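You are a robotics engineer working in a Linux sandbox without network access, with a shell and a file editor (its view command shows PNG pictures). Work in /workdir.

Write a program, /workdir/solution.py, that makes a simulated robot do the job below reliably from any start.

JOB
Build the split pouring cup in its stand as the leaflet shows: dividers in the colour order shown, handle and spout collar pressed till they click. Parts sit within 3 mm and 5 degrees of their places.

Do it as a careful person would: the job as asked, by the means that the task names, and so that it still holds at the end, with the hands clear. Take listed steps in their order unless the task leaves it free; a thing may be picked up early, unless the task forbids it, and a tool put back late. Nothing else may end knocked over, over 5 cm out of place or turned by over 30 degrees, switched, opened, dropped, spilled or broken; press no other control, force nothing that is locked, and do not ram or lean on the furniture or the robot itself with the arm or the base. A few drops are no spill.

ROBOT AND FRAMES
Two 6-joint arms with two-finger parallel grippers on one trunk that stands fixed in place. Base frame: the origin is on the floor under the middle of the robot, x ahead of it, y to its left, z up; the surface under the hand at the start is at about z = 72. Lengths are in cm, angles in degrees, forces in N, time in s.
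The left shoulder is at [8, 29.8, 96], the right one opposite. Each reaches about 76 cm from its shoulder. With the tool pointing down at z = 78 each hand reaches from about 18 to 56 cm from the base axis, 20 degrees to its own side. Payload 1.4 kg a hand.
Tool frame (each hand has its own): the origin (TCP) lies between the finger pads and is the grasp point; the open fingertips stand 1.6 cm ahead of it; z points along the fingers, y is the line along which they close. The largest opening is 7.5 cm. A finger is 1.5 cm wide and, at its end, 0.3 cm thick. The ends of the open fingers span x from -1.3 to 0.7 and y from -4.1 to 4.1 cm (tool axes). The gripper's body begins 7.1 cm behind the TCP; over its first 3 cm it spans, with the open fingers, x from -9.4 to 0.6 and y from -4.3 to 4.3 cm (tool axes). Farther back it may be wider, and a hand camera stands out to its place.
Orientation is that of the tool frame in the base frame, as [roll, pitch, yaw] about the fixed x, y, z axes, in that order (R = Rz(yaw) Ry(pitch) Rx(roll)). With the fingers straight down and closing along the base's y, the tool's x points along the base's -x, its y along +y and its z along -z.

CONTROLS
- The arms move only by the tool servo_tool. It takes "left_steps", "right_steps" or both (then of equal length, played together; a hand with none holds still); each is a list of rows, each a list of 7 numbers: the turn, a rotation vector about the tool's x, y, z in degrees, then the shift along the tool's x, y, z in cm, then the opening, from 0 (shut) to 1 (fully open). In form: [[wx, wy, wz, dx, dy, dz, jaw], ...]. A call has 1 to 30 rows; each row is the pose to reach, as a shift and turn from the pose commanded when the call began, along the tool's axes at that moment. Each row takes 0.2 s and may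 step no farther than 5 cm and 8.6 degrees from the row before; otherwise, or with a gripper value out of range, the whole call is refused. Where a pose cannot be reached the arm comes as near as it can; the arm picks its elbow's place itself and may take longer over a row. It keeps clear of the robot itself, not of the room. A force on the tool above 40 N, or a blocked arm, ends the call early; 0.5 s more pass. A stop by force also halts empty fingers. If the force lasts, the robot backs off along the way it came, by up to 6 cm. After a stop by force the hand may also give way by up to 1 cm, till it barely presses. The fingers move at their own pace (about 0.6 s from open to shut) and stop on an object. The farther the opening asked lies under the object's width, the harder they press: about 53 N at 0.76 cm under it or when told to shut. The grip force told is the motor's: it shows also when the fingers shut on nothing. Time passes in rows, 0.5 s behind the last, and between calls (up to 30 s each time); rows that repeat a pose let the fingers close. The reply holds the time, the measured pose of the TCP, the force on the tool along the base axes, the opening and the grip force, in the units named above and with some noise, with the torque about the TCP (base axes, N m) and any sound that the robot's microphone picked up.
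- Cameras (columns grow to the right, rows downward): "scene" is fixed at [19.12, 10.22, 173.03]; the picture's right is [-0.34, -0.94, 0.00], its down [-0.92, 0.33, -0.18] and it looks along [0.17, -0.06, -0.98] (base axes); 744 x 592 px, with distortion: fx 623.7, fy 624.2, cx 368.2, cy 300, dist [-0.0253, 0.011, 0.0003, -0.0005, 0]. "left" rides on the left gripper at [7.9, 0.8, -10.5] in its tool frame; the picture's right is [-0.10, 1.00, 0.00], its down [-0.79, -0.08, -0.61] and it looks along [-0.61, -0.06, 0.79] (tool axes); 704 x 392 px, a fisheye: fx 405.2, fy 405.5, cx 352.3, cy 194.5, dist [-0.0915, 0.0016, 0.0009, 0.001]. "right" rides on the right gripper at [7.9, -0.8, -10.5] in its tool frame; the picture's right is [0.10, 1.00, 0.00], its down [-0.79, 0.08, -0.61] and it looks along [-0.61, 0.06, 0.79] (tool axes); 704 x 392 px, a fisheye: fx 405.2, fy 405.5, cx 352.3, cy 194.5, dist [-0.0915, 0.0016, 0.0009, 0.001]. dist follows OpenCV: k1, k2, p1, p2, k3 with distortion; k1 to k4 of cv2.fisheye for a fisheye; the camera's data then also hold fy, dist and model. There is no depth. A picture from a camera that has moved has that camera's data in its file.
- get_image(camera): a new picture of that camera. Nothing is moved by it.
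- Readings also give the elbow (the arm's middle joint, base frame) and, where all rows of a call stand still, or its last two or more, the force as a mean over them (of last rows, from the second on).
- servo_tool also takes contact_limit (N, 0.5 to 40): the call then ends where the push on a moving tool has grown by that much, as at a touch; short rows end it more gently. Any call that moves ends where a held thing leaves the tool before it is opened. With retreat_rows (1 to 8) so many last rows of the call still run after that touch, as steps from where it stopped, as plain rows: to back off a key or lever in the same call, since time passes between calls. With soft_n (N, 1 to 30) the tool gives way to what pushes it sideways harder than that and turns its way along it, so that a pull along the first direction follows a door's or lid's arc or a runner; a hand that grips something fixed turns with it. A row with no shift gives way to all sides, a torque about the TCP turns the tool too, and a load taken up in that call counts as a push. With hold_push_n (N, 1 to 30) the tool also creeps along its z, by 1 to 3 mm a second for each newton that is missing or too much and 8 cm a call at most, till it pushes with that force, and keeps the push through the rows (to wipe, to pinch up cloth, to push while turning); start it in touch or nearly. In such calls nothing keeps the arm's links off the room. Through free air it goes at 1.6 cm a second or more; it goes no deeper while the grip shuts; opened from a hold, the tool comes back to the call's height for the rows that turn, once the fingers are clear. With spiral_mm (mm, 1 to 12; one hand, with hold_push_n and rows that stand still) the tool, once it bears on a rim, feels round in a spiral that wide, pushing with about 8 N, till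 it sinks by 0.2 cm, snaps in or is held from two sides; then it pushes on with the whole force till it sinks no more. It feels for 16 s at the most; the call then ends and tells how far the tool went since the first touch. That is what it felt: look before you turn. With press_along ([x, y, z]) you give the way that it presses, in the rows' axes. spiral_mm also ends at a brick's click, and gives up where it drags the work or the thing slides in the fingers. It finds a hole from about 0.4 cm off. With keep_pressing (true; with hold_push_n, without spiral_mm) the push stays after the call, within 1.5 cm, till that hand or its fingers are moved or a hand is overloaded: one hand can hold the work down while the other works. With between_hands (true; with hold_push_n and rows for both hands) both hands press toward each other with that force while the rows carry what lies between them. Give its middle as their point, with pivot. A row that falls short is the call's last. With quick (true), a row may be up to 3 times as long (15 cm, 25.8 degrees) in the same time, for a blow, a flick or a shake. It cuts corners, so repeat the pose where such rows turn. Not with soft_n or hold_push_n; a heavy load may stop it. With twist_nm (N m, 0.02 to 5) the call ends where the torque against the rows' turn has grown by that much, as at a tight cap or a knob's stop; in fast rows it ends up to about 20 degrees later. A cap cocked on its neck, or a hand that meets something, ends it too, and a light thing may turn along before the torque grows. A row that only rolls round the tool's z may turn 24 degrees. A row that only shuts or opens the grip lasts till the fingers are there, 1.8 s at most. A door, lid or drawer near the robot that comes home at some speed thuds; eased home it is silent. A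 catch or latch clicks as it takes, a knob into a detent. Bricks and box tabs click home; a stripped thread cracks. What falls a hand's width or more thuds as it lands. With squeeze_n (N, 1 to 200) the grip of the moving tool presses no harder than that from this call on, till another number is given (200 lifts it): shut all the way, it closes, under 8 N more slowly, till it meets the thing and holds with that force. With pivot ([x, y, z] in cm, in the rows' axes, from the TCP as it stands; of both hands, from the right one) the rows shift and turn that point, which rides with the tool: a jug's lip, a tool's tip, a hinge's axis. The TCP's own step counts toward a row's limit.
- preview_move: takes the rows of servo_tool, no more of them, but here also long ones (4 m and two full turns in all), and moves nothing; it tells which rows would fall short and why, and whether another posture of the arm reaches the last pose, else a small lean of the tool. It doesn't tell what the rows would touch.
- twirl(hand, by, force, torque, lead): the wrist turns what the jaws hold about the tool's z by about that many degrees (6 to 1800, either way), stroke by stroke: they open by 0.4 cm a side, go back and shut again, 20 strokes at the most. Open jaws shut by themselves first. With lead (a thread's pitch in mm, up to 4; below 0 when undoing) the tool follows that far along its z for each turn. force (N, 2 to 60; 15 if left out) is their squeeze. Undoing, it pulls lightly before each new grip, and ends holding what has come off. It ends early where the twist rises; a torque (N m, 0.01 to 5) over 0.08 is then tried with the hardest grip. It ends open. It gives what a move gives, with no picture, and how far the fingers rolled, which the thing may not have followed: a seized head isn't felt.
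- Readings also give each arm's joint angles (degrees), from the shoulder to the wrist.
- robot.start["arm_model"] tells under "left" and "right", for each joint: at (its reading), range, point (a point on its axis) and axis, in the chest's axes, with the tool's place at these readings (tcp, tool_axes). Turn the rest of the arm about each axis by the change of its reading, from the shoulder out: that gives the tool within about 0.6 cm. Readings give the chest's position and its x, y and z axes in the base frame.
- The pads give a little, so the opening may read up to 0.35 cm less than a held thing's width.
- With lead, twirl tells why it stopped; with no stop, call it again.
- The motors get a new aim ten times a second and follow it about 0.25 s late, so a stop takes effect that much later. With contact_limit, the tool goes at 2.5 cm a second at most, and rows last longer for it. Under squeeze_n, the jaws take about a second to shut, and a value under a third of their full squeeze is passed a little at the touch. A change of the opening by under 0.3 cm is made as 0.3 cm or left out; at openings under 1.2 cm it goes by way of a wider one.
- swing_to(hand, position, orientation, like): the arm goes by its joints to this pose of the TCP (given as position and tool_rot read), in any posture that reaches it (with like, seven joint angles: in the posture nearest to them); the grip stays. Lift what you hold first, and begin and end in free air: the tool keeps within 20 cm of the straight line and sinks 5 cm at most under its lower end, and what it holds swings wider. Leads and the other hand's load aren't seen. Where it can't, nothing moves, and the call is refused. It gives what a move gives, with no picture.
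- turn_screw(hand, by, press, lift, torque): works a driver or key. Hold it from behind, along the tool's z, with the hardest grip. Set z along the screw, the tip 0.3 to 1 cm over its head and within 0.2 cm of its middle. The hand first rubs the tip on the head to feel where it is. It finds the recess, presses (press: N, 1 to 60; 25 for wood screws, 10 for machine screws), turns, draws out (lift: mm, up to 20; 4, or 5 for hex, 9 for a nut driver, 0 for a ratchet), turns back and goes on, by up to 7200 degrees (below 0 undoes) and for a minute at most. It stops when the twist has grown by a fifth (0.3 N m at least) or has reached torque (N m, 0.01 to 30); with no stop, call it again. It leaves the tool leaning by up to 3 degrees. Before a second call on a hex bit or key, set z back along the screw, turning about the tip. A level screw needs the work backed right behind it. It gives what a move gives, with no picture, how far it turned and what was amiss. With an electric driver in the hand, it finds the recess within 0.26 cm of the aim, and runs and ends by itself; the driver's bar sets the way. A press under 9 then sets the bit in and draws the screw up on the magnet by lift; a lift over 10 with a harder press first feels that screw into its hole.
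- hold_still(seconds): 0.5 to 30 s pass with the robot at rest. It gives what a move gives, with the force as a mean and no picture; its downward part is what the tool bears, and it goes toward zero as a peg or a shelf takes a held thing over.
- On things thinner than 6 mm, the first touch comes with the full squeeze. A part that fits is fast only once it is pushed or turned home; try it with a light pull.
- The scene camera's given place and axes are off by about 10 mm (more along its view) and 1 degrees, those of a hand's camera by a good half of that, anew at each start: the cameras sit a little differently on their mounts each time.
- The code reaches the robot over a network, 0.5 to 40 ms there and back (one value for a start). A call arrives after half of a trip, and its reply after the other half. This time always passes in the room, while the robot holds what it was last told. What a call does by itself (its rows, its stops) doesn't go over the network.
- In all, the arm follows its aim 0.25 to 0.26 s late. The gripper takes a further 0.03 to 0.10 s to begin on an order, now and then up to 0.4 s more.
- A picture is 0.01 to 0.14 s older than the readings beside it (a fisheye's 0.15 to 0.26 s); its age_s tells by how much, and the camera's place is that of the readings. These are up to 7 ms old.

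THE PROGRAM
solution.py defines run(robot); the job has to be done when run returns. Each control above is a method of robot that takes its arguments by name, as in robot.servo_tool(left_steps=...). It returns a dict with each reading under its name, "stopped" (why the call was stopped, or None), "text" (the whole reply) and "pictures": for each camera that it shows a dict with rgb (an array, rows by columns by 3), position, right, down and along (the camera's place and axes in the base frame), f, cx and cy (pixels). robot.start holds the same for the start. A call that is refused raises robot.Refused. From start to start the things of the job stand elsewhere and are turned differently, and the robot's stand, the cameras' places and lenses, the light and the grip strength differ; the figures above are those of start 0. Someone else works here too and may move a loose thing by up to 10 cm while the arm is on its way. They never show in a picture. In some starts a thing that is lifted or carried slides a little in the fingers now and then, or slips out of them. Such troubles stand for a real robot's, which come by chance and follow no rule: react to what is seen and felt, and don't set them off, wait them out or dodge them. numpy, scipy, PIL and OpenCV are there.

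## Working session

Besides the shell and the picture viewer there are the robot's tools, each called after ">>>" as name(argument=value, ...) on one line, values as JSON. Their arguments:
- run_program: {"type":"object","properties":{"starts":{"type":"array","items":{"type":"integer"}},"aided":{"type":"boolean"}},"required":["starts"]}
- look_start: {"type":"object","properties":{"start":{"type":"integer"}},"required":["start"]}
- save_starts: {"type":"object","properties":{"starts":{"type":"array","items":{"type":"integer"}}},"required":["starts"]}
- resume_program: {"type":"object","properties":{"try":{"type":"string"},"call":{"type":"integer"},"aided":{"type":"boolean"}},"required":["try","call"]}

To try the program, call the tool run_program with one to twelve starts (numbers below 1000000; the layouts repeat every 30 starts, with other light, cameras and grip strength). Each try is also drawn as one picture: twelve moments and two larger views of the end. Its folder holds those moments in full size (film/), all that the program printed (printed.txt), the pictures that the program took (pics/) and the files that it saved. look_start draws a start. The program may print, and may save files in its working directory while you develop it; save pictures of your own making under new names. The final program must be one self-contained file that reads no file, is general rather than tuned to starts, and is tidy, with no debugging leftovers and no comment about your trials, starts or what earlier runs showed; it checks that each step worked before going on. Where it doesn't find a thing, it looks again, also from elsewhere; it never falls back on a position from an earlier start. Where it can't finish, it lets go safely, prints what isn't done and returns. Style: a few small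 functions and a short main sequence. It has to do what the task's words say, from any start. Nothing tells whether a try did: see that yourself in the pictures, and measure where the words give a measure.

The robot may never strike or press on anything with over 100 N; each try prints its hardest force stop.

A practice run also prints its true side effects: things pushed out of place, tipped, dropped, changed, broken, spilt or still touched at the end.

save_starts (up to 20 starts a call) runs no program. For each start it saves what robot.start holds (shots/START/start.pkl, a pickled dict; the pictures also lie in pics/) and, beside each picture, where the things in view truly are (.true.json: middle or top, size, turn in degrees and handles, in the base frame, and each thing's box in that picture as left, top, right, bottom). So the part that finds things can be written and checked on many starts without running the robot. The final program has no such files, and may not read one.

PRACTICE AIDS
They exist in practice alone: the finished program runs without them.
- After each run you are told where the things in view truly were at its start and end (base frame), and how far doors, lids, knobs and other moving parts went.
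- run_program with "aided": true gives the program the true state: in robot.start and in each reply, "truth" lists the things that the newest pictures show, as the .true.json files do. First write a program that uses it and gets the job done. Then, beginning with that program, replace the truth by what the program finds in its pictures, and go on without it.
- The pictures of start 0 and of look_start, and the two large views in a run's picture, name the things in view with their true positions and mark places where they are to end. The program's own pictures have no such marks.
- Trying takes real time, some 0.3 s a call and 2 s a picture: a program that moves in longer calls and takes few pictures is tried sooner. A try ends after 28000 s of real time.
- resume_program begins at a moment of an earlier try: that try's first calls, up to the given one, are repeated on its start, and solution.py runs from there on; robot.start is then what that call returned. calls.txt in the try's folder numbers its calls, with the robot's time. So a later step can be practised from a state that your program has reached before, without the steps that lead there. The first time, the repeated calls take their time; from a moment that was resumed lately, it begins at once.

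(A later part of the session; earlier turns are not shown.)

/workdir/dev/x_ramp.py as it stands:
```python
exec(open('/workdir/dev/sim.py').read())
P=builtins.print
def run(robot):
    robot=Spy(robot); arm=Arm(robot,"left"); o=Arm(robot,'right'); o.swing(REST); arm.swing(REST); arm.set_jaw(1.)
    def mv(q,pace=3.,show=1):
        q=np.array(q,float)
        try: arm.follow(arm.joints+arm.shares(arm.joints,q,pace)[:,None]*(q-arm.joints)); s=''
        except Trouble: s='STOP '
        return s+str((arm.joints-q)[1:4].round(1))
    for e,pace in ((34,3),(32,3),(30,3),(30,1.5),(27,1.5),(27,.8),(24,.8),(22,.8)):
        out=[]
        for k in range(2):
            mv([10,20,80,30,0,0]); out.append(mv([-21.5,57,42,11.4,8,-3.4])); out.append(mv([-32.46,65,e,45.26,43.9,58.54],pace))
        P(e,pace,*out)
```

View /workdir/v/a.png

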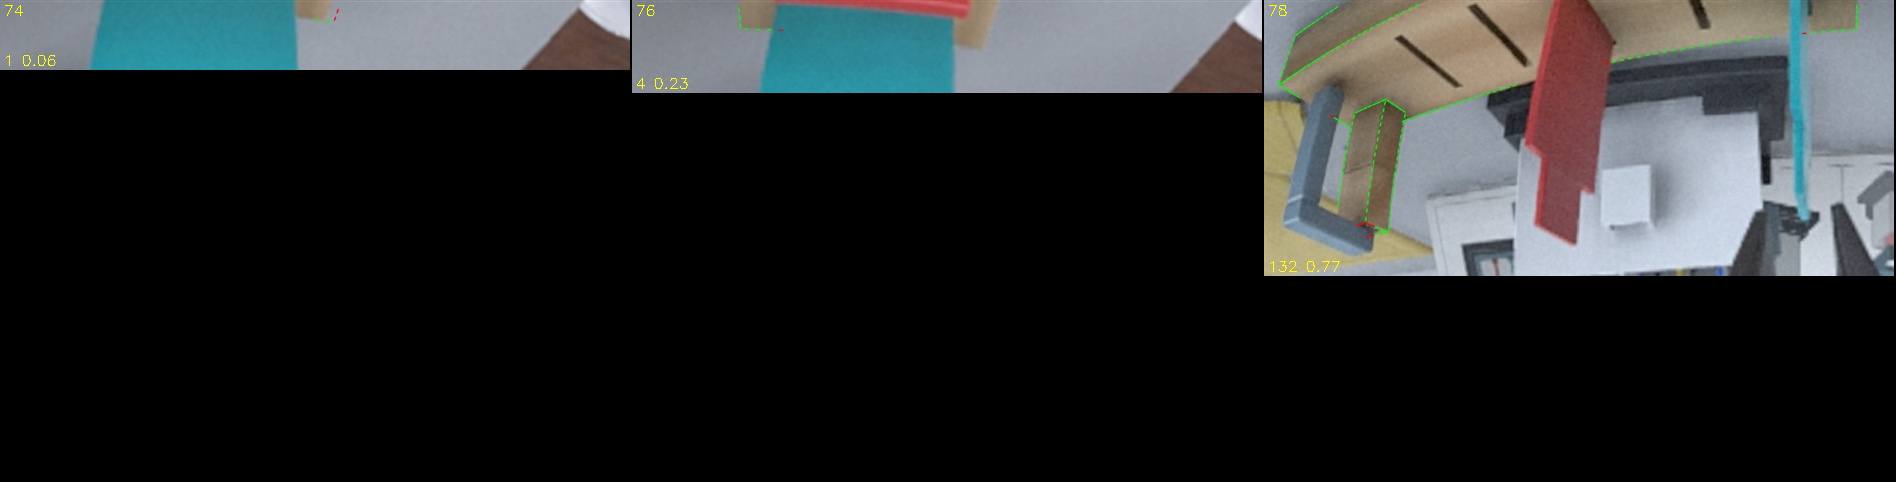

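```bash
cd /workdir; ls; ls src dev; wc -l src/*.py; cat solution.py
```

```text
dev
pics
runs
shots
solution.py
src
src_old
src_v2
src_v3
src_v4
src_v5
src_v6
src_v7
start0
v
dev:
__pycache__
album.py
build.py
cam.py
crop.py
ed.py
env.py
final.py
fit.py
kin.py
lib0.py
logs.py
m_body.py
m_body2.py
m_c.py
m_collar.py
m_d.py
m_err.py
m_fing.py
m_fing2.py
m_gauge.py
m_gauge2.py
m_h.py
m_h2.py
m_hold.py
m_k.py
m_leaf.py
m_leaf2.py
m_stand.py
mf.py
mont.py
old.py
pics.py
s_insert.py
sheet.py
show.py
sim.py
surv.py
t1.py
t2.py
t3.py
t4.py
t5.py
t_f2.py
t_far.py
t_find.py
t_flip.py
t_fric.py
t_g.py
t_hplan.py
t_ik.py
t_moves.py
t_mv.py
t_plan.py
t_plan2.py
t_plan3.py
t_press.py
t_reach.py
t_rep.py
t_route.py
t_s2.py
t_search.py
t_surv.py
t_tab.py
t_trace.py
t_two.py
t_why.py
t_why2.py
t_why3.py
tab.py
v_c.py
v_d.py
v_h.py
v_s.py
v_s2.py
x_fric.py
x_hook.py
x_ramp.py

src:
a_geometry.py
b_models.py
c_vision.py
d_arm.py
e_bench.py
f_survey.py
g_plan.py
h_handle.py
  148 src/a_geometry.py
   99 src/b_models.py
  202 src/c_vision.py
  200 src/d_arm.py
  236 src/e_bench.py
  134 src/f_survey.py
  105 src/g_plan.py
  296 src/h_handle.py
 1420 total
exec(open('/workdir/dev/x_ramp.py').read())
```

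```bash
cd /workdir; cat src/a_*.py src/b_*.py src/c_*.py
```

```text
import contextlib
import functools
import itertools

import cv2
import numpy as np
from numpy.linalg import inv, norm
from scipy.optimize import least_squares
from scipy.sparse.csgraph import dijkstra
from scipy.spatial import ConvexHull
from scipy.spatial.transform import Rotation


# ---------------------------------------------------------------- geometry
# Poses are 4x4 matrices. A twist is a shift (cm) and a rotation vector (degrees).

SKEW = np.cross(np.eye(3), np.eye(3)[:, None]).reshape(3, 9)


def frame(position, axes):
    T = np.zeros(np.broadcast_shapes(np.shape(position)[:-1], axes.shape[:-2]) + (4, 4))
    T[..., :3, :3], T[..., :3, 3], T[..., 3, 3] = axes, position, 1
    return T


def pose(position=(0, 0, 0), rotation=(0, 0, 0)):
    vector = np.radians(rotation)
    cross = (vector @ SKEW).reshape(vector.shape[:-1] + (3, 3))
    angle = norm(vector, axis=-1)[..., None, None] + 1e-12
    return frame(position, np.eye(3) + np.sin(angle) / angle * cross + (1 - np.cos(angle)) / angle ** 2 * cross @ cross)


def turned(axis, angle):
    return pose(rotation=np.multiply.outer(angle, np.eye(3)[axis]))


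def raised(height):
    return pose(np.multiply.outer(height, (0, 0, 1)))


def moved(twist):
    return pose(twist[..., :3], twist[..., 3:])


def twist_of(T):
    return np.concatenate([T[..., :3, 3], Rotation.from_matrix(T[..., :3, :3]).as_rotvec(degrees=True)], -1)


def apply(T, points):
    shift = T[:3, 3] if T.ndim == 2 else T[..., None, :3, 3]
    return np.asarray(points, T.dtype) @ T[..., :3, :3].swapaxes(-1, -2) + shift


def yaw_of(T):
    return np.degrees(np.arctan2(T[..., 1, 0] - T[..., 0, 1], T[..., 0, 0] + T[..., 1, 1]))


def upright(T, pivot):
    """The pose T, set level about a point given in its own frame."""
    return pose(apply(T, pivot), (0, 0, yaw_of(T))) @ pose(-pivot)


def between(a, b, shares):
    """Poses along the straight way from a to b."""
    way = np.multiply.outer(shares, twist_of(inv(a) @ b))
    return a @ moved(way)


def unit(v):
    return v / (norm(v, axis=-1, keepdims=True) + 1e-12)


def spread(shift, angle):
    """Covariance of a twist with these standard deviations."""
    return np.diag(np.r_[np.ones(3) * shift, np.ones(3) * angle] ** 2)


def carried(cov, T):
    """Covariance of a twist, given in the frame that T maps from, in the frame it maps to."""
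    A = np.kron(np.eye(2), T[:3, :3])
    A[:3, 3:] = np.radians(np.cross(T[:3, 3], T[:3, :3].T).T)
    return A @ cov @ A.T


def box(x0, x1, y0, y1, z0, z1):
    return np.array(list(itertools.product((x0, x1), (y0, y1), (z0, z1))), float)


def mirrored(axis, *solids):
    return [s * np.where(np.arange(3) == axis, k, 1) for s in solids for k in (1, -1)]


class Shape:
    """A union of convex solids, with points along its edges."""

    def __init__(self, solids, tint=None, step=0.35):
        self.solids, self.tint = solids, tint
        planes, points, ways = [], [], []
        for corners in solids:
            hull = ConvexHull(corners)
            faces = hull.equations
            planes.append(faces[np.unique(faces.round(4) + 0, axis=0, return_index=True)[1]])
            for (i, k), j in np.ndenumerate(hull.neighbors):
                if j > i and faces[i, :3] @ faces[j, :3] < 0.985:
                    a, b = corners[np.delete(hull.simplices[i], k)]
                    n = max(1, round(norm(b - a) / step))
                    points += [a + (b - a) * (t + 0.5) / n for t in range(n)]
                    ways += [unit(b - a)] * n
        most = max(map(len, planes))
        self.planes = np.array([np.resize(p, (most, 4)) for p in planes], np.float32)
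        points, ways = np.array(points), np.array(ways)
        u = unit(np.cross(ways, [0.31, 0.57, 0.76]))
        ring = [np.cos(a) * u + np.sin(a) * np.cross(ways, u) for a in np.arange(24) * np.pi / 12]
        inside = sum(self.distance(points + 0.03 * r) < 1e-5 for r in ring)
        real = (inside != 12) & (inside < 22)
        self.points, self.ways = points[real], ways[real]
        self.corners = np.unique(np.vstack(solids), axis=0)
        self.probes = np.vstack([self.corners, self.points[::max(1, round(1.2 / step))]])
        self.centre = (self.corners.min(0) + self.corners.max(0)) / 2
        self.radius = norm(self.corners - self.centre, axis=1).max()

    def heights(self, points):
        flat = self.planes.reshape(-1, 4)
        values = flat[:, :3] @ np.float32(points).reshape(-1, 3).T + flat[:, 3:]
        return values.reshape(*self.planes.shape[:2], -1)

    def distance(self, points):
        """Lower bound of each point's distance from the shape; negative inside."""
        return self.heights(points).max(1).min(0)

    def hides(self, points, eye, grow=-0.01):
        a, b = self.heights(points) - grow, self.heights(eye) - grow
        crossing = a / (a - b + 1e-9)
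        enter = np.where(a > b, crossing, 0).max(1)
        leave = np.where(a <= b, crossing, 1).min(1)
        return (np.maximum(enter, 0) < np.minimum(leave, 1)).any(0)


def clearance(parts, obstacles, most=5.0):
    """The least distance, up to a bound, of parts from obstacles. Both are (shape, pose); a part has many poses."""
    least = np.full(len(parts[0][1]), most)
    for (shape, places), (other, place) in itertools.product(parts, obstacles):
        relative = np.float32(inv(place) @ places)
        near = np.flatnonzero((other.distance(apply(relative, [shape.centre])) < shape.radius + most) & (least > 0))
        if len(near):
            for a, b, T in ((shape, other, relative[near]), (other, shape, inv(relative[near]))):
                least[near] = np.minimum(least[near], b.distance(apply(T, a.probes)).reshape(len(near), -1).min(1))
    return least
# ---------------------------------------------------------------- shapes (cm)

GREY = (0.03, -0.04)  # tints are logarithms of red and blue over green; this one lies between shade and sunlight
FINGER = ((1.6, -0.29, 0.34), (0.5, -1.64, 0.52), (-1.2, -3.2, 0.87), (-2.8, -4.63, 1.57),
          (-4.0, -6.16, 2.08), (-4.91, -8.45, 2.43), (-6.2, -9.4, 2.43))  # z, back, thickness


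@functools.lru_cache(None)
def fingers(width):
    cuts = [[(x, y + width / 2, z) for x in (0.67, back) for y in (0.075 - 0.059 * z, thick)]
            for z, back, thick in FINGER]
    return Shape(mirrored(1, *(np.array(a + b) for a, b in zip(cuts, cuts[1:]))), GREY, 0.25)


PALM = Shape([box(-9.4, 0.5, -4.6, 4.6, -10, -5.2)], step=9)
HAND = Shape([box(-9.4, 0.7, -4.7, 4.7, -10.5, -5.6), box(-7.8, -1, -3.4, 3.4, -21, -10.5),
              box(0.7, 7.5, -1.3, 1.3, -12.2, -10.3), box(6.8, 9.8, -2, 2, -12.6, -9.5)], step=2)
UPPER_ARM_SHAPE = Shape([box(-4.5, 4.5, -4.5, 4.5, 8, 30)], step=4)
FOREARM_SHAPE = Shape([box(-4, 4, -4, 4, 8, 29)], step=4)
WRIST_SHAPE = Shape([box(-8.5, 3.5, -3.5, 3.5, -3, 11)], step=4)


def prism(corners, z0, z1):
    return np.array([(x, y, z) for x, y in corners for z in (z0, z1)], float)


def make_body():
    walls = (mirrored(0, box(5.75, 6, -2.7, 2.7, 0.17, 8.5)) + mirrored(1, box(-5.75, 5.75, 2.45, 2.7, 0.17, 8.5))
             + [box(-5.75, 5.75, -2.45, 2.45, 0.17, 0.42)])
    socket = mirrored(0, box(0.88, 1.13, -3.96, -2.7, 4, 6.58)) + [box(-0.88, 0.88, -3.96, -3.71, 4, 6.58)]
    return Shape(walls + socket, GREY)


def make_collar():
    ring = ([box(-6.25, 6.25, -2.95, -2.73, 0, 2.31), box(-6.25, 6.25, 2.73, 2.95, 0, 1.06)]
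            + mirrored(0, box(6.02, 6.25, -2.73, 2.95, 0, 2.31), box(5.74, 6.02, -2.73, 2.73, 0.8, 1.06))
            + mirrored(1, box(-5.74, 5.74, 2.44, 2.73, 0.8, 1.06)))
    wing = np.vstack([prism([(6.25, 2.95), (6.1, 2.77)], 0.8, 2.31), prism([(1.69, 6.1), (1.3, 6.1)], 1.78, 2.79)])
    tray = np.vstack([prism([(6.02, 2.95), (-6.02, 2.95)], 0.8, 1.06), prism([(1.3, 6.1), (-1.3, 6.1)], 1.78, 2.06)])
    return Shape(ring + mirrored(0, wing) + [tray], SLATE)


def bevelled(bevel, *bounds):
    return np.vstack([box(*(bounds + bevel * np.repeat(1 - axis, 2) * np.tile((1, -1), 3))) for axis in np.eye(3)])


def make_handle():
    peg = np.vstack([box(-0.8, 0.8, -0.4, 0.4, 0.3, 2.4), box(-0.62, 0.62, -0.22, 0.22, 0, 0)])
    return Shape([peg, bevelled(0.14, -0.8, 0.8, -4.6, 0.4, 2.4, 3.38),
                  bevelled(0.18, -0.8, 0.8, -4.6, -3.4, -2.6, 2.5)], SLATE, 0.3)


def make_divider(tint):
    plate = np.vstack([box(-0.15, 0.15, -2.35, 2.35, 0.4, 7.9), box(-0.05, 0.05, -1.95, 1.95, 0, 0)])
    return Shape([plate, box(-0.15, 0.15, -1.3, 1.3, 7.9, 9.9)], tint)


SLATE, WOOD = (-0.19, 0.1), (0.19, -0.27)
TINTS = {'teal': (-1.15, 0.04), 'blue': (-0.7, 0.6), 'red': (1.15, -0.18), 'yellow': (0.2, -1.3), 'purple': (0.34, 0.68)}
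SHAPES = {
    'body': make_body(),
    'collar': make_collar(),
    'stand': Shape([box(-7.6, 7.6, -4.26, 4.26, 0, 0.85), box(-6.7, 6.7, 2.83, 3.42, 0.85, 3.9)] + mirrored(
        0, box(6.18, 6.7, -3.38, 2.83, 0.85, 2.3), box(3.54, 6.18, -3.38, -2.84, 0.85, 2.3)), GREY),
    'holder': Shape([box(-11.8, 11.8, -3.6, 3.6, 0, 2.56), box(8.12, 10.48, 1.28, 2.92, 2.56, 8.2)], WOOD),
    'handle': make_handle(),
    'leaflet': Shape([np.array([(x, y, z) for x in (-21, 21) for y, z in ((0, 0), (14, 26.5), (19, 0))])], GREY, 1),
    **{colour: make_divider(tint) for colour, tint in TINTS.items()},
}

SHEET = turned(0, 62)  # the leaflet's face, and on it the outlines of its bolder drawings
PRINT = Shape([apply(SHEET, prism(outline, -0.05, 0)) for outline in (
    [(-19.4, 18.3), (-17.1, 21.3), (-11, 19.5), (-10.5, 17.9), (-12.6, 15.9)],
    [(-8.4, 22.2), (-6.5, 23.2), (-1.5, 21.8), (-1.6, 17.5), (-8.3, 17.5)],
    [(-9.5, 16.3), (-8.3, 17.5), (-1.6, 17.5), (-0.4, 16.8), (-2.5, 14.2)],
    [(-7, 10.6), (-4, 12.2), (-1, 12.4), (2.1, 9.8), (2, 4.8), (-6.8, 5.2)],
    [(-8.4, 3.9), (-6.8, 5.2), (2, 4.8), (3.4, 4.3), (0.6, 1.2)],
    [(7, 3.8), (7, 10.1), (18.2, 10.1), (18.2, 3.8)],
    [(12.1, 1.1), (13.2, 1.1), (13.2, 3.8), (12.1, 3.8)],
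    [(-19.3, 27.3), (7.4, 27.3), (7.4, 29.1), (-19.3, 29.1)])], GREY, 0.8)
SWATCHES = apply(SHEET, [[(3.35 + 0.85 * k, 21.5 - 0.2 * k + up, 0) for up in (-0.6, 0, 0.6)]
                         + [(1.12 * k - 4.5, 10.5 - 0.34 * k + up, 0) for up in (-0.2, 0.2)] for k in range(5)])

TABLE = 72.0
FURNITURE = [(Shape([box(0, 130, -70, 90, -5, 0)], step=200), raised(TABLE)),
             (Shape([box(-17, 16.5, -45, 45, 81.5, 88.5)], step=5), np.eye(4))]  # the table and the robot's chest
GROUND = (-38, -23.5), (15, 11)  # the bare table top, in the frame of the stand
SLOTS = [pose((x, 0, 0.6)) for x in (-9.8, -6.2, -2.6, 1.0, 4.6)]  # in the holder
TAB = np.array([(0, y, z) for y in (-0.7, 0, 0.7) for z in (8.6, 9.4)])  # points on a divider's top
POST = pose((9.3, 2.1, 5.65))
HALF_SPACE = Shape([box(-150, 150, 0, 50, -80, 80)], step=400)
UNSEEN = [(Shape([box(17, 130, -70, 90, 0, 27)], step=200), raised(TABLE))] + [
    (HALF_SPACE, turned(2, heading - 90) @ pose((0, 61, 100))) for heading in (-45, 0, 45)]  # until looked at
PATCH = Shape([box(x - 1, x + 1, y - 1, y + 1, 0, 6) for x in (-11, 0, 11) for y in (-11, 0, 11)], step=2)
LEVELS = {'stand': TABLE + 0.3, 'holder': TABLE, 'body': TABLE, 'collar': TABLE, 'leaflet': TABLE}
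BODY_SEAT, HANDLE_SEAT, COLLAR_SEAT = raised(0.85), pose((0, -3.2, 4.18)), raised(7.7)
ENTRIES = {'body': 1.45, 'handle': 2.4, 'collar': 0.8, **dict.fromkeys(TINTS, 8.08)}  # how far a part goes in
WEIGHTS = {'body': 1.3, 'collar': 0.25}  # N
GROOVES = [pose((1.9 * k, 0, 0.42)) for k in range(-2, 3)]
# ---------------------------------------------------------------- vision

class Picture:
    """A fisheye picture of a hand camera."""

    def __init__(self, data, arm):
        self.arm, self.reading = arm, arm.reading
        self.rgb = np.float32(data['rgb'])
        self.size = np.array(self.rgb.shape[1::-1])
        self.focal = np.array([data['f'], data['fy']], np.float32)
        self.centre = np.array([data['cx'], data['cy']], np.float32)
        self.lens = np.float32(data['dist'])
        self.light = cv2.GaussianBlur((self.rgb / 128) ** 2.2, (0, 0), 0.5)
        logs = np.log(cv2.GaussianBlur(self.rgb, (0, 0), 0.9) + 8)
        chroma = logs[..., ::2] - logs[..., 1:2]
        grey = norm(chroma, axis=2) < np.percentile(norm(chroma, axis=2), 60)
        self.chroma = chroma - np.median(chroma[grey], axis=0)
        self.blockers, self.around, self.maps = [], [], {}

    @property
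    def tool(self):
        return self.arm.forward(self.reading + self.arm.offsets)

    def project(self, points):
        r = np.hypot(points[..., 0], points[..., 1]) + 1e-9
        angle = np.arctan2(r, points[..., 2])
        bent = angle * (1 + angle ** 2 * np.polyval(self.lens[::-1], angle ** 2))
        return points[..., :2] * (bent / r)[..., None] * self.focal + self.centre

    def likeness(self, tint):
        """How well each pixel matches a colour, from 0 to 1."""
        if tint is None:
            return np.ones(self.rgb.shape[:2], np.float32)
        if tint not in self.maps:
            off = self.chroma - np.float32(tint)
            along = off @ np.float32(unit(np.array(tint)))
            across = ((off ** 2).sum(2) - along ** 2) / (0.08 + 0.2 * norm(tint)) ** 2
            along /= max(0.6 * norm(tint) + 0.03, 0.13)
            self.maps[tint] = np.exp(-0.5 * (across ** 2 + along ** 4)).astype(np.float32)
        return self.maps[tint]

    def edge_maps(self, tint):
        """For twelve directions, at half size: how near an edge of a thing of that colour is."""
        if ('edges', tint) not in self.maps:
            soft = cv2.GaussianBlur(self.rgb, (0, 0), 1.2)
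            gx, gy = cv2.Sobel(soft, -1, 1, 0) / 8, cv2.Sobel(soft, -1, 0, 1) / 8
            xx, xy, yy = (cv2.GaussianBlur(p.mean(2), (0, 0), 1) for p in (gx * gx, gx * gy, gy * gy))
            strength = 1 - np.exp(-(np.hypot(xx - yy, 2 * xy) ** 0.5 - 0.5).clip(0) / 2)
            strength *= cv2.dilate(self.likeness(tint), np.ones((5, 5)))
            strength, angle = strength[::2, ::2], 0.5 * np.arctan2(2 * xy, xx - yy)[::2, ::2]
            maps = np.array([
                cv2.GaussianBlur(cv2.dilate(strength * np.cos(angle - a) ** 16, np.ones((3, 3))), (0, 0), 1.3)
                for a in np.float32(np.arange(12) * np.pi / 12)])
            self.maps['edges', tint] = np.pad(maps - maps.mean(0), ((0, 0), (1, 1), (1, 1)))
        return self.maps['edges', tint]

    def visible(self, shape, T, blockers=()):
        """Indices of the shape's edge points in plain view; T maps it into the camera's frame."""
        points = apply(T, shape.points)
        pixels = self.project(points)
        seen = np.flatnonzero((points[:, 2] > 1) & ((pixels > 3) & (pixels < self.size - 4)).all(1))
        seen = seen[self.unhidden(points[seen], [b for b in [*self.blockers, *blockers] if b[0] is not shape])]
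        return seen[~shape.hides(shape.points[seen], inv(T)[:3, 3])]

    def unhidden(self, points, blockers):
        seen = np.arange(len(points))
        for shape, place in blockers:
            back = inv(place)
            seen = seen[~shape.hides(apply(back, points[seen]), back[:3, 3], 0.08)]
        return seen

    def outline(self, shape, T, seen):
        """Pixels and normals of these edge points."""
        pixels = self.project(apply(T, shape.points[seen]))
        along = unit(self.project(apply(T, shape.points[seen] + 0.01 * shape.ways[seen])) - pixels)
        return pixels, along[:, ::-1] * [-1, 1]

    def sides(self, shape, T, seen):
        """Whether the shape's colour is to be expected on either side of these edge points."""
        if shape.tint == GREY:
            return np.zeros((2, len(seen), 1), bool)
        eye = inv(T)[:3, 3]
        rays = shape.points[seen] - eye
        across = unit(np.cross(rays, shape.ways[seen])) * 0.3 / self.focal[0]
        return np.array([shape.hides(eye + 90 * (unit(rays) + k * across), eye, 0) for k in (-1, 1)])[..., None]

    def edges(self, pixels, normals, reach, likeness, sides):
        """Offsets and strengths of the clearest edges met along each normal."""
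        steps = np.arange(-reach - 2, reach + 2.1, 0.5)
        sideways = np.arange(-4, 5, 2)[:, None] * normals[:, None, None, ::-1] * [1, -1]
        grid = pixels[:, None, None] + steps[:, None, None] * normals[:, None, None] + sideways
        grid = np.float32(grid).reshape(len(pixels), -1, 2)
        light, match = (
            cv2.remap(image, grid, None, cv2.INTER_CUBIC, borderMode=cv2.BORDER_REPLICATE)
            .reshape(len(pixels), len(steps), 5, -1).mean(2) for image in (self.light, likeness))
        slope = norm(light[:, 2:] - light[:, :-2], axis=2)
        a, b, c = slope[:, 2:-4], slope[:, 3:-3], slope[:, 4:-2]
        contrast = 34 * b / (light[:, 4:-4].max(2).clip(0) + 0.01) ** 0.55
        strength = (1 - np.exp(-(contrast - 0.7).clip(0) / 2.5)) * (b >= a) * (b > c)
        match = np.array([match[:, :-8, 0], match[:, 8:, 0]]).clip(0, 1)
        strength *= np.where(sides.any(0), np.where(sides, match, 1 - 0.6 * match).min(0), match.max(0))
        offsets = steps[4:-4] + 0.25 * (a - c) / np.minimum(a - 2 * b + c, -1e-6)
        best = np.argsort(-strength, axis=1)[:, :2 + int(reach) // 2]
        return np.take_along_axis(offsets, best, 1), np.take_along_axis(strength, best, 1)


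def linearise(picture, shape, T, blockers, reach):
    """Edge offsets round the shape's outline, and how a twist of the shape changes them."""
    seen = picture.visible(shape, T, blockers)
    if len(seen) < 4:
        return np.zeros((1, 6)), np.zeros((1, 2 + int(reach) // 2)), np.zeros((1, 2 + int(reach) // 2))
    pixels, normals = picture.outline(shape, T, seen)
    shifted = [picture.project(apply(T @ moved(d), shape.points[seen])) for d in 0.01 * np.eye(6)]
    slopes = np.stack([((s - pixels) * normals).sum(1) / 0.01 for s in shifted], 1)
    return (slopes, *picture.edges(pixels, normals, reach, picture.likeness(shape.tint), picture.sides(shape, T, seen)))


def align(slopes, offsets, strengths, starts, mean, cov, widths):
    """Lets each starting twist settle on the edges; gives the best one, its information and score."""
    prior, x = inv(cov), starts
    outer = (slopes[:, :, None] * slopes[:, None, :]).reshape(len(slopes), -1)
    for width in widths:
        pull = strengths * np.exp(-0.5 * ((offsets - (x @ slopes.T)[..., None]) / width) ** 2)
        share = pull / (pull.sum(2, keepdims=True) + 0.3) / (2 * width) ** 2
        info = (share.sum(2) @ outer).reshape(-1, 6, 6)
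        x = np.linalg.solve(info + prior, ((share * offsets).sum(2) @ slopes + prior @ mean)[..., None])[..., 0]
    support = pull.max(2).sum(1)
    best = np.argmax(support - (((x - mean) @ prior) * (x - mean)).sum(1))
    return x[best], info[best] + prior, support[best]


class Sighting:
    """A fitted pose, its covariance, and how many of the edge points in view bear it out."""

    def __init__(self, T, cov, support=0.0, count=0):
        self.T, self.cov, self.support, self.count, self.score = T, cov, support, count, support / max(count, 20)


def fit(shape, views, guess, cov, start=None):
    """Fits a shape to pictures. A view is (picture, map from the guess's frame to the camera, blockers)."""
    T, random = guess if start is None else start, np.random.default_rng(0)
    for reach, tries, widths in ((9, 40, (2.5, 2, 2, 1.5, 1.5, 1.2, 1, 1)), (4, 12, (1.5, 1.2, 1, 1, 0.8, 0.8)),
                                 (2, 1, (0.8, 0.7, 0.7, 0.7))):
        parts = [linearise(picture, shape, to_camera @ T, blockers, reach) for picture, to_camera, blockers in views]
        slopes, offsets, strengths = (np.vstack(p) for p in zip(*parts))
        near = inv(inv(cov) + slopes.T @ slopes / len(slopes) * 20 / reach ** 2)
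        starts = random.multivariate_normal(np.zeros(6), near, tries) * (np.arange(tries) > 0)[:, None]
        x, info, support = align(slopes, offsets, strengths, starts, twist_of(inv(T) @ guess), cov, widths)
        T = T @ moved(x)
    return Sighting(T, inv(info), support, len(slopes))


def rank(shape, view, T, moves):
    """A rough score for each of many small moves of the shape from the pose T."""
    picture, to_camera, blockers = view
    seen = picture.visible(shape, to_camera @ T, blockers)
    if len(seen) < 10:
        return np.zeros(len(moves))
    some = seen[::1 + len(seen) // 120]
    normals = picture.outline(shape, to_camera @ T, some)[1]
    channel = np.round(np.arctan2(normals[:, 1], normals[:, 0]) * 12 / np.pi).astype(int) % 12
    points = apply(np.float32(to_camera @ T @ moves), shape.points[some])
    maps = picture.edge_maps(shape.tint)
    cells = (picture.project(points) / 2 + 1.5).astype(int).clip(0, np.array(maps.shape[:0:-1]) - 1)
    return maps[channel, cells[..., 1], cells[..., 0]].mean(1) * len(seen) ** 0.5


def scatter(cov, count, seed=0):
    twists = np.random.default_rng(seed).multivariate_normal(np.zeros(6), cov, count)
    return moved(twists * (np.arange(count) > 0)[:, None])


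def locate(shape, views, guess, cov, tries=4):
    """Like fit, for a guess that may be off by many pixels."""
    moves, found = scatter(cov * 1.5, 5000), []
    for k in np.argsort(-sum(rank(shape, view, guess, moves) for view in views))[:tries]:
        T = guess @ moves[k]
        for seed, shrink in enumerate((0.2, 0.05)):
            closer = scatter(cov * shrink, 600, seed)
            T = T @ closer[np.argmax(sum(rank(shape, view, T, closer) for view in views))]
        found.append(fit(shape, views, guess, cov, start=T))
    return max(found, key=lambda sighting: sighting.support)


def search(shape, view, near, radius, yaws):
    """The likeliest poses of a shape that stands on the table within a radius of a place."""
    picture, to_camera, _ = view
    cells = np.arange(-(radius // 8), radius // 8 + 1) * 8
    grid = pose([(x, y, 0) for x in np.arange(-6, 6.1) for y in np.arange(-6, 6.1) if np.hypot(x, y) < 5.7])
    rough = []
    for x, y in itertools.product(near[0] + cells, near[1] + cells):
        middle = apply(to_camera, (x, y, TABLE + shape.centre[2]))
        if norm(middle) < 70 and (abs(picture.project(middle) / picture.size - 0.5) < 0.55).all():
            for T in pose((x, y, TABLE)) @ turned(2, yaws):
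                scores = rank(shape, view, T, grid)
                rough.append((scores.max(), T @ grid[scores.argmax()]))
    distinct = []
    for _, T in sorted(rough, key=lambda r: -r[0])[:80]:
        if all(norm(twist_of(inv(T) @ other) / [3, 3, 3, 20, 20, 20]) > 1 for other in distinct):
            distinct.append(T)
    found = [locate(shape, [view], T, spread((0.8, 0.8, 1), (2.5, 2.5, 4)), 1) for T in distinct[:8]]
    return sorted(found, key=lambda sighting: -sighting.support * sighting.score)
```

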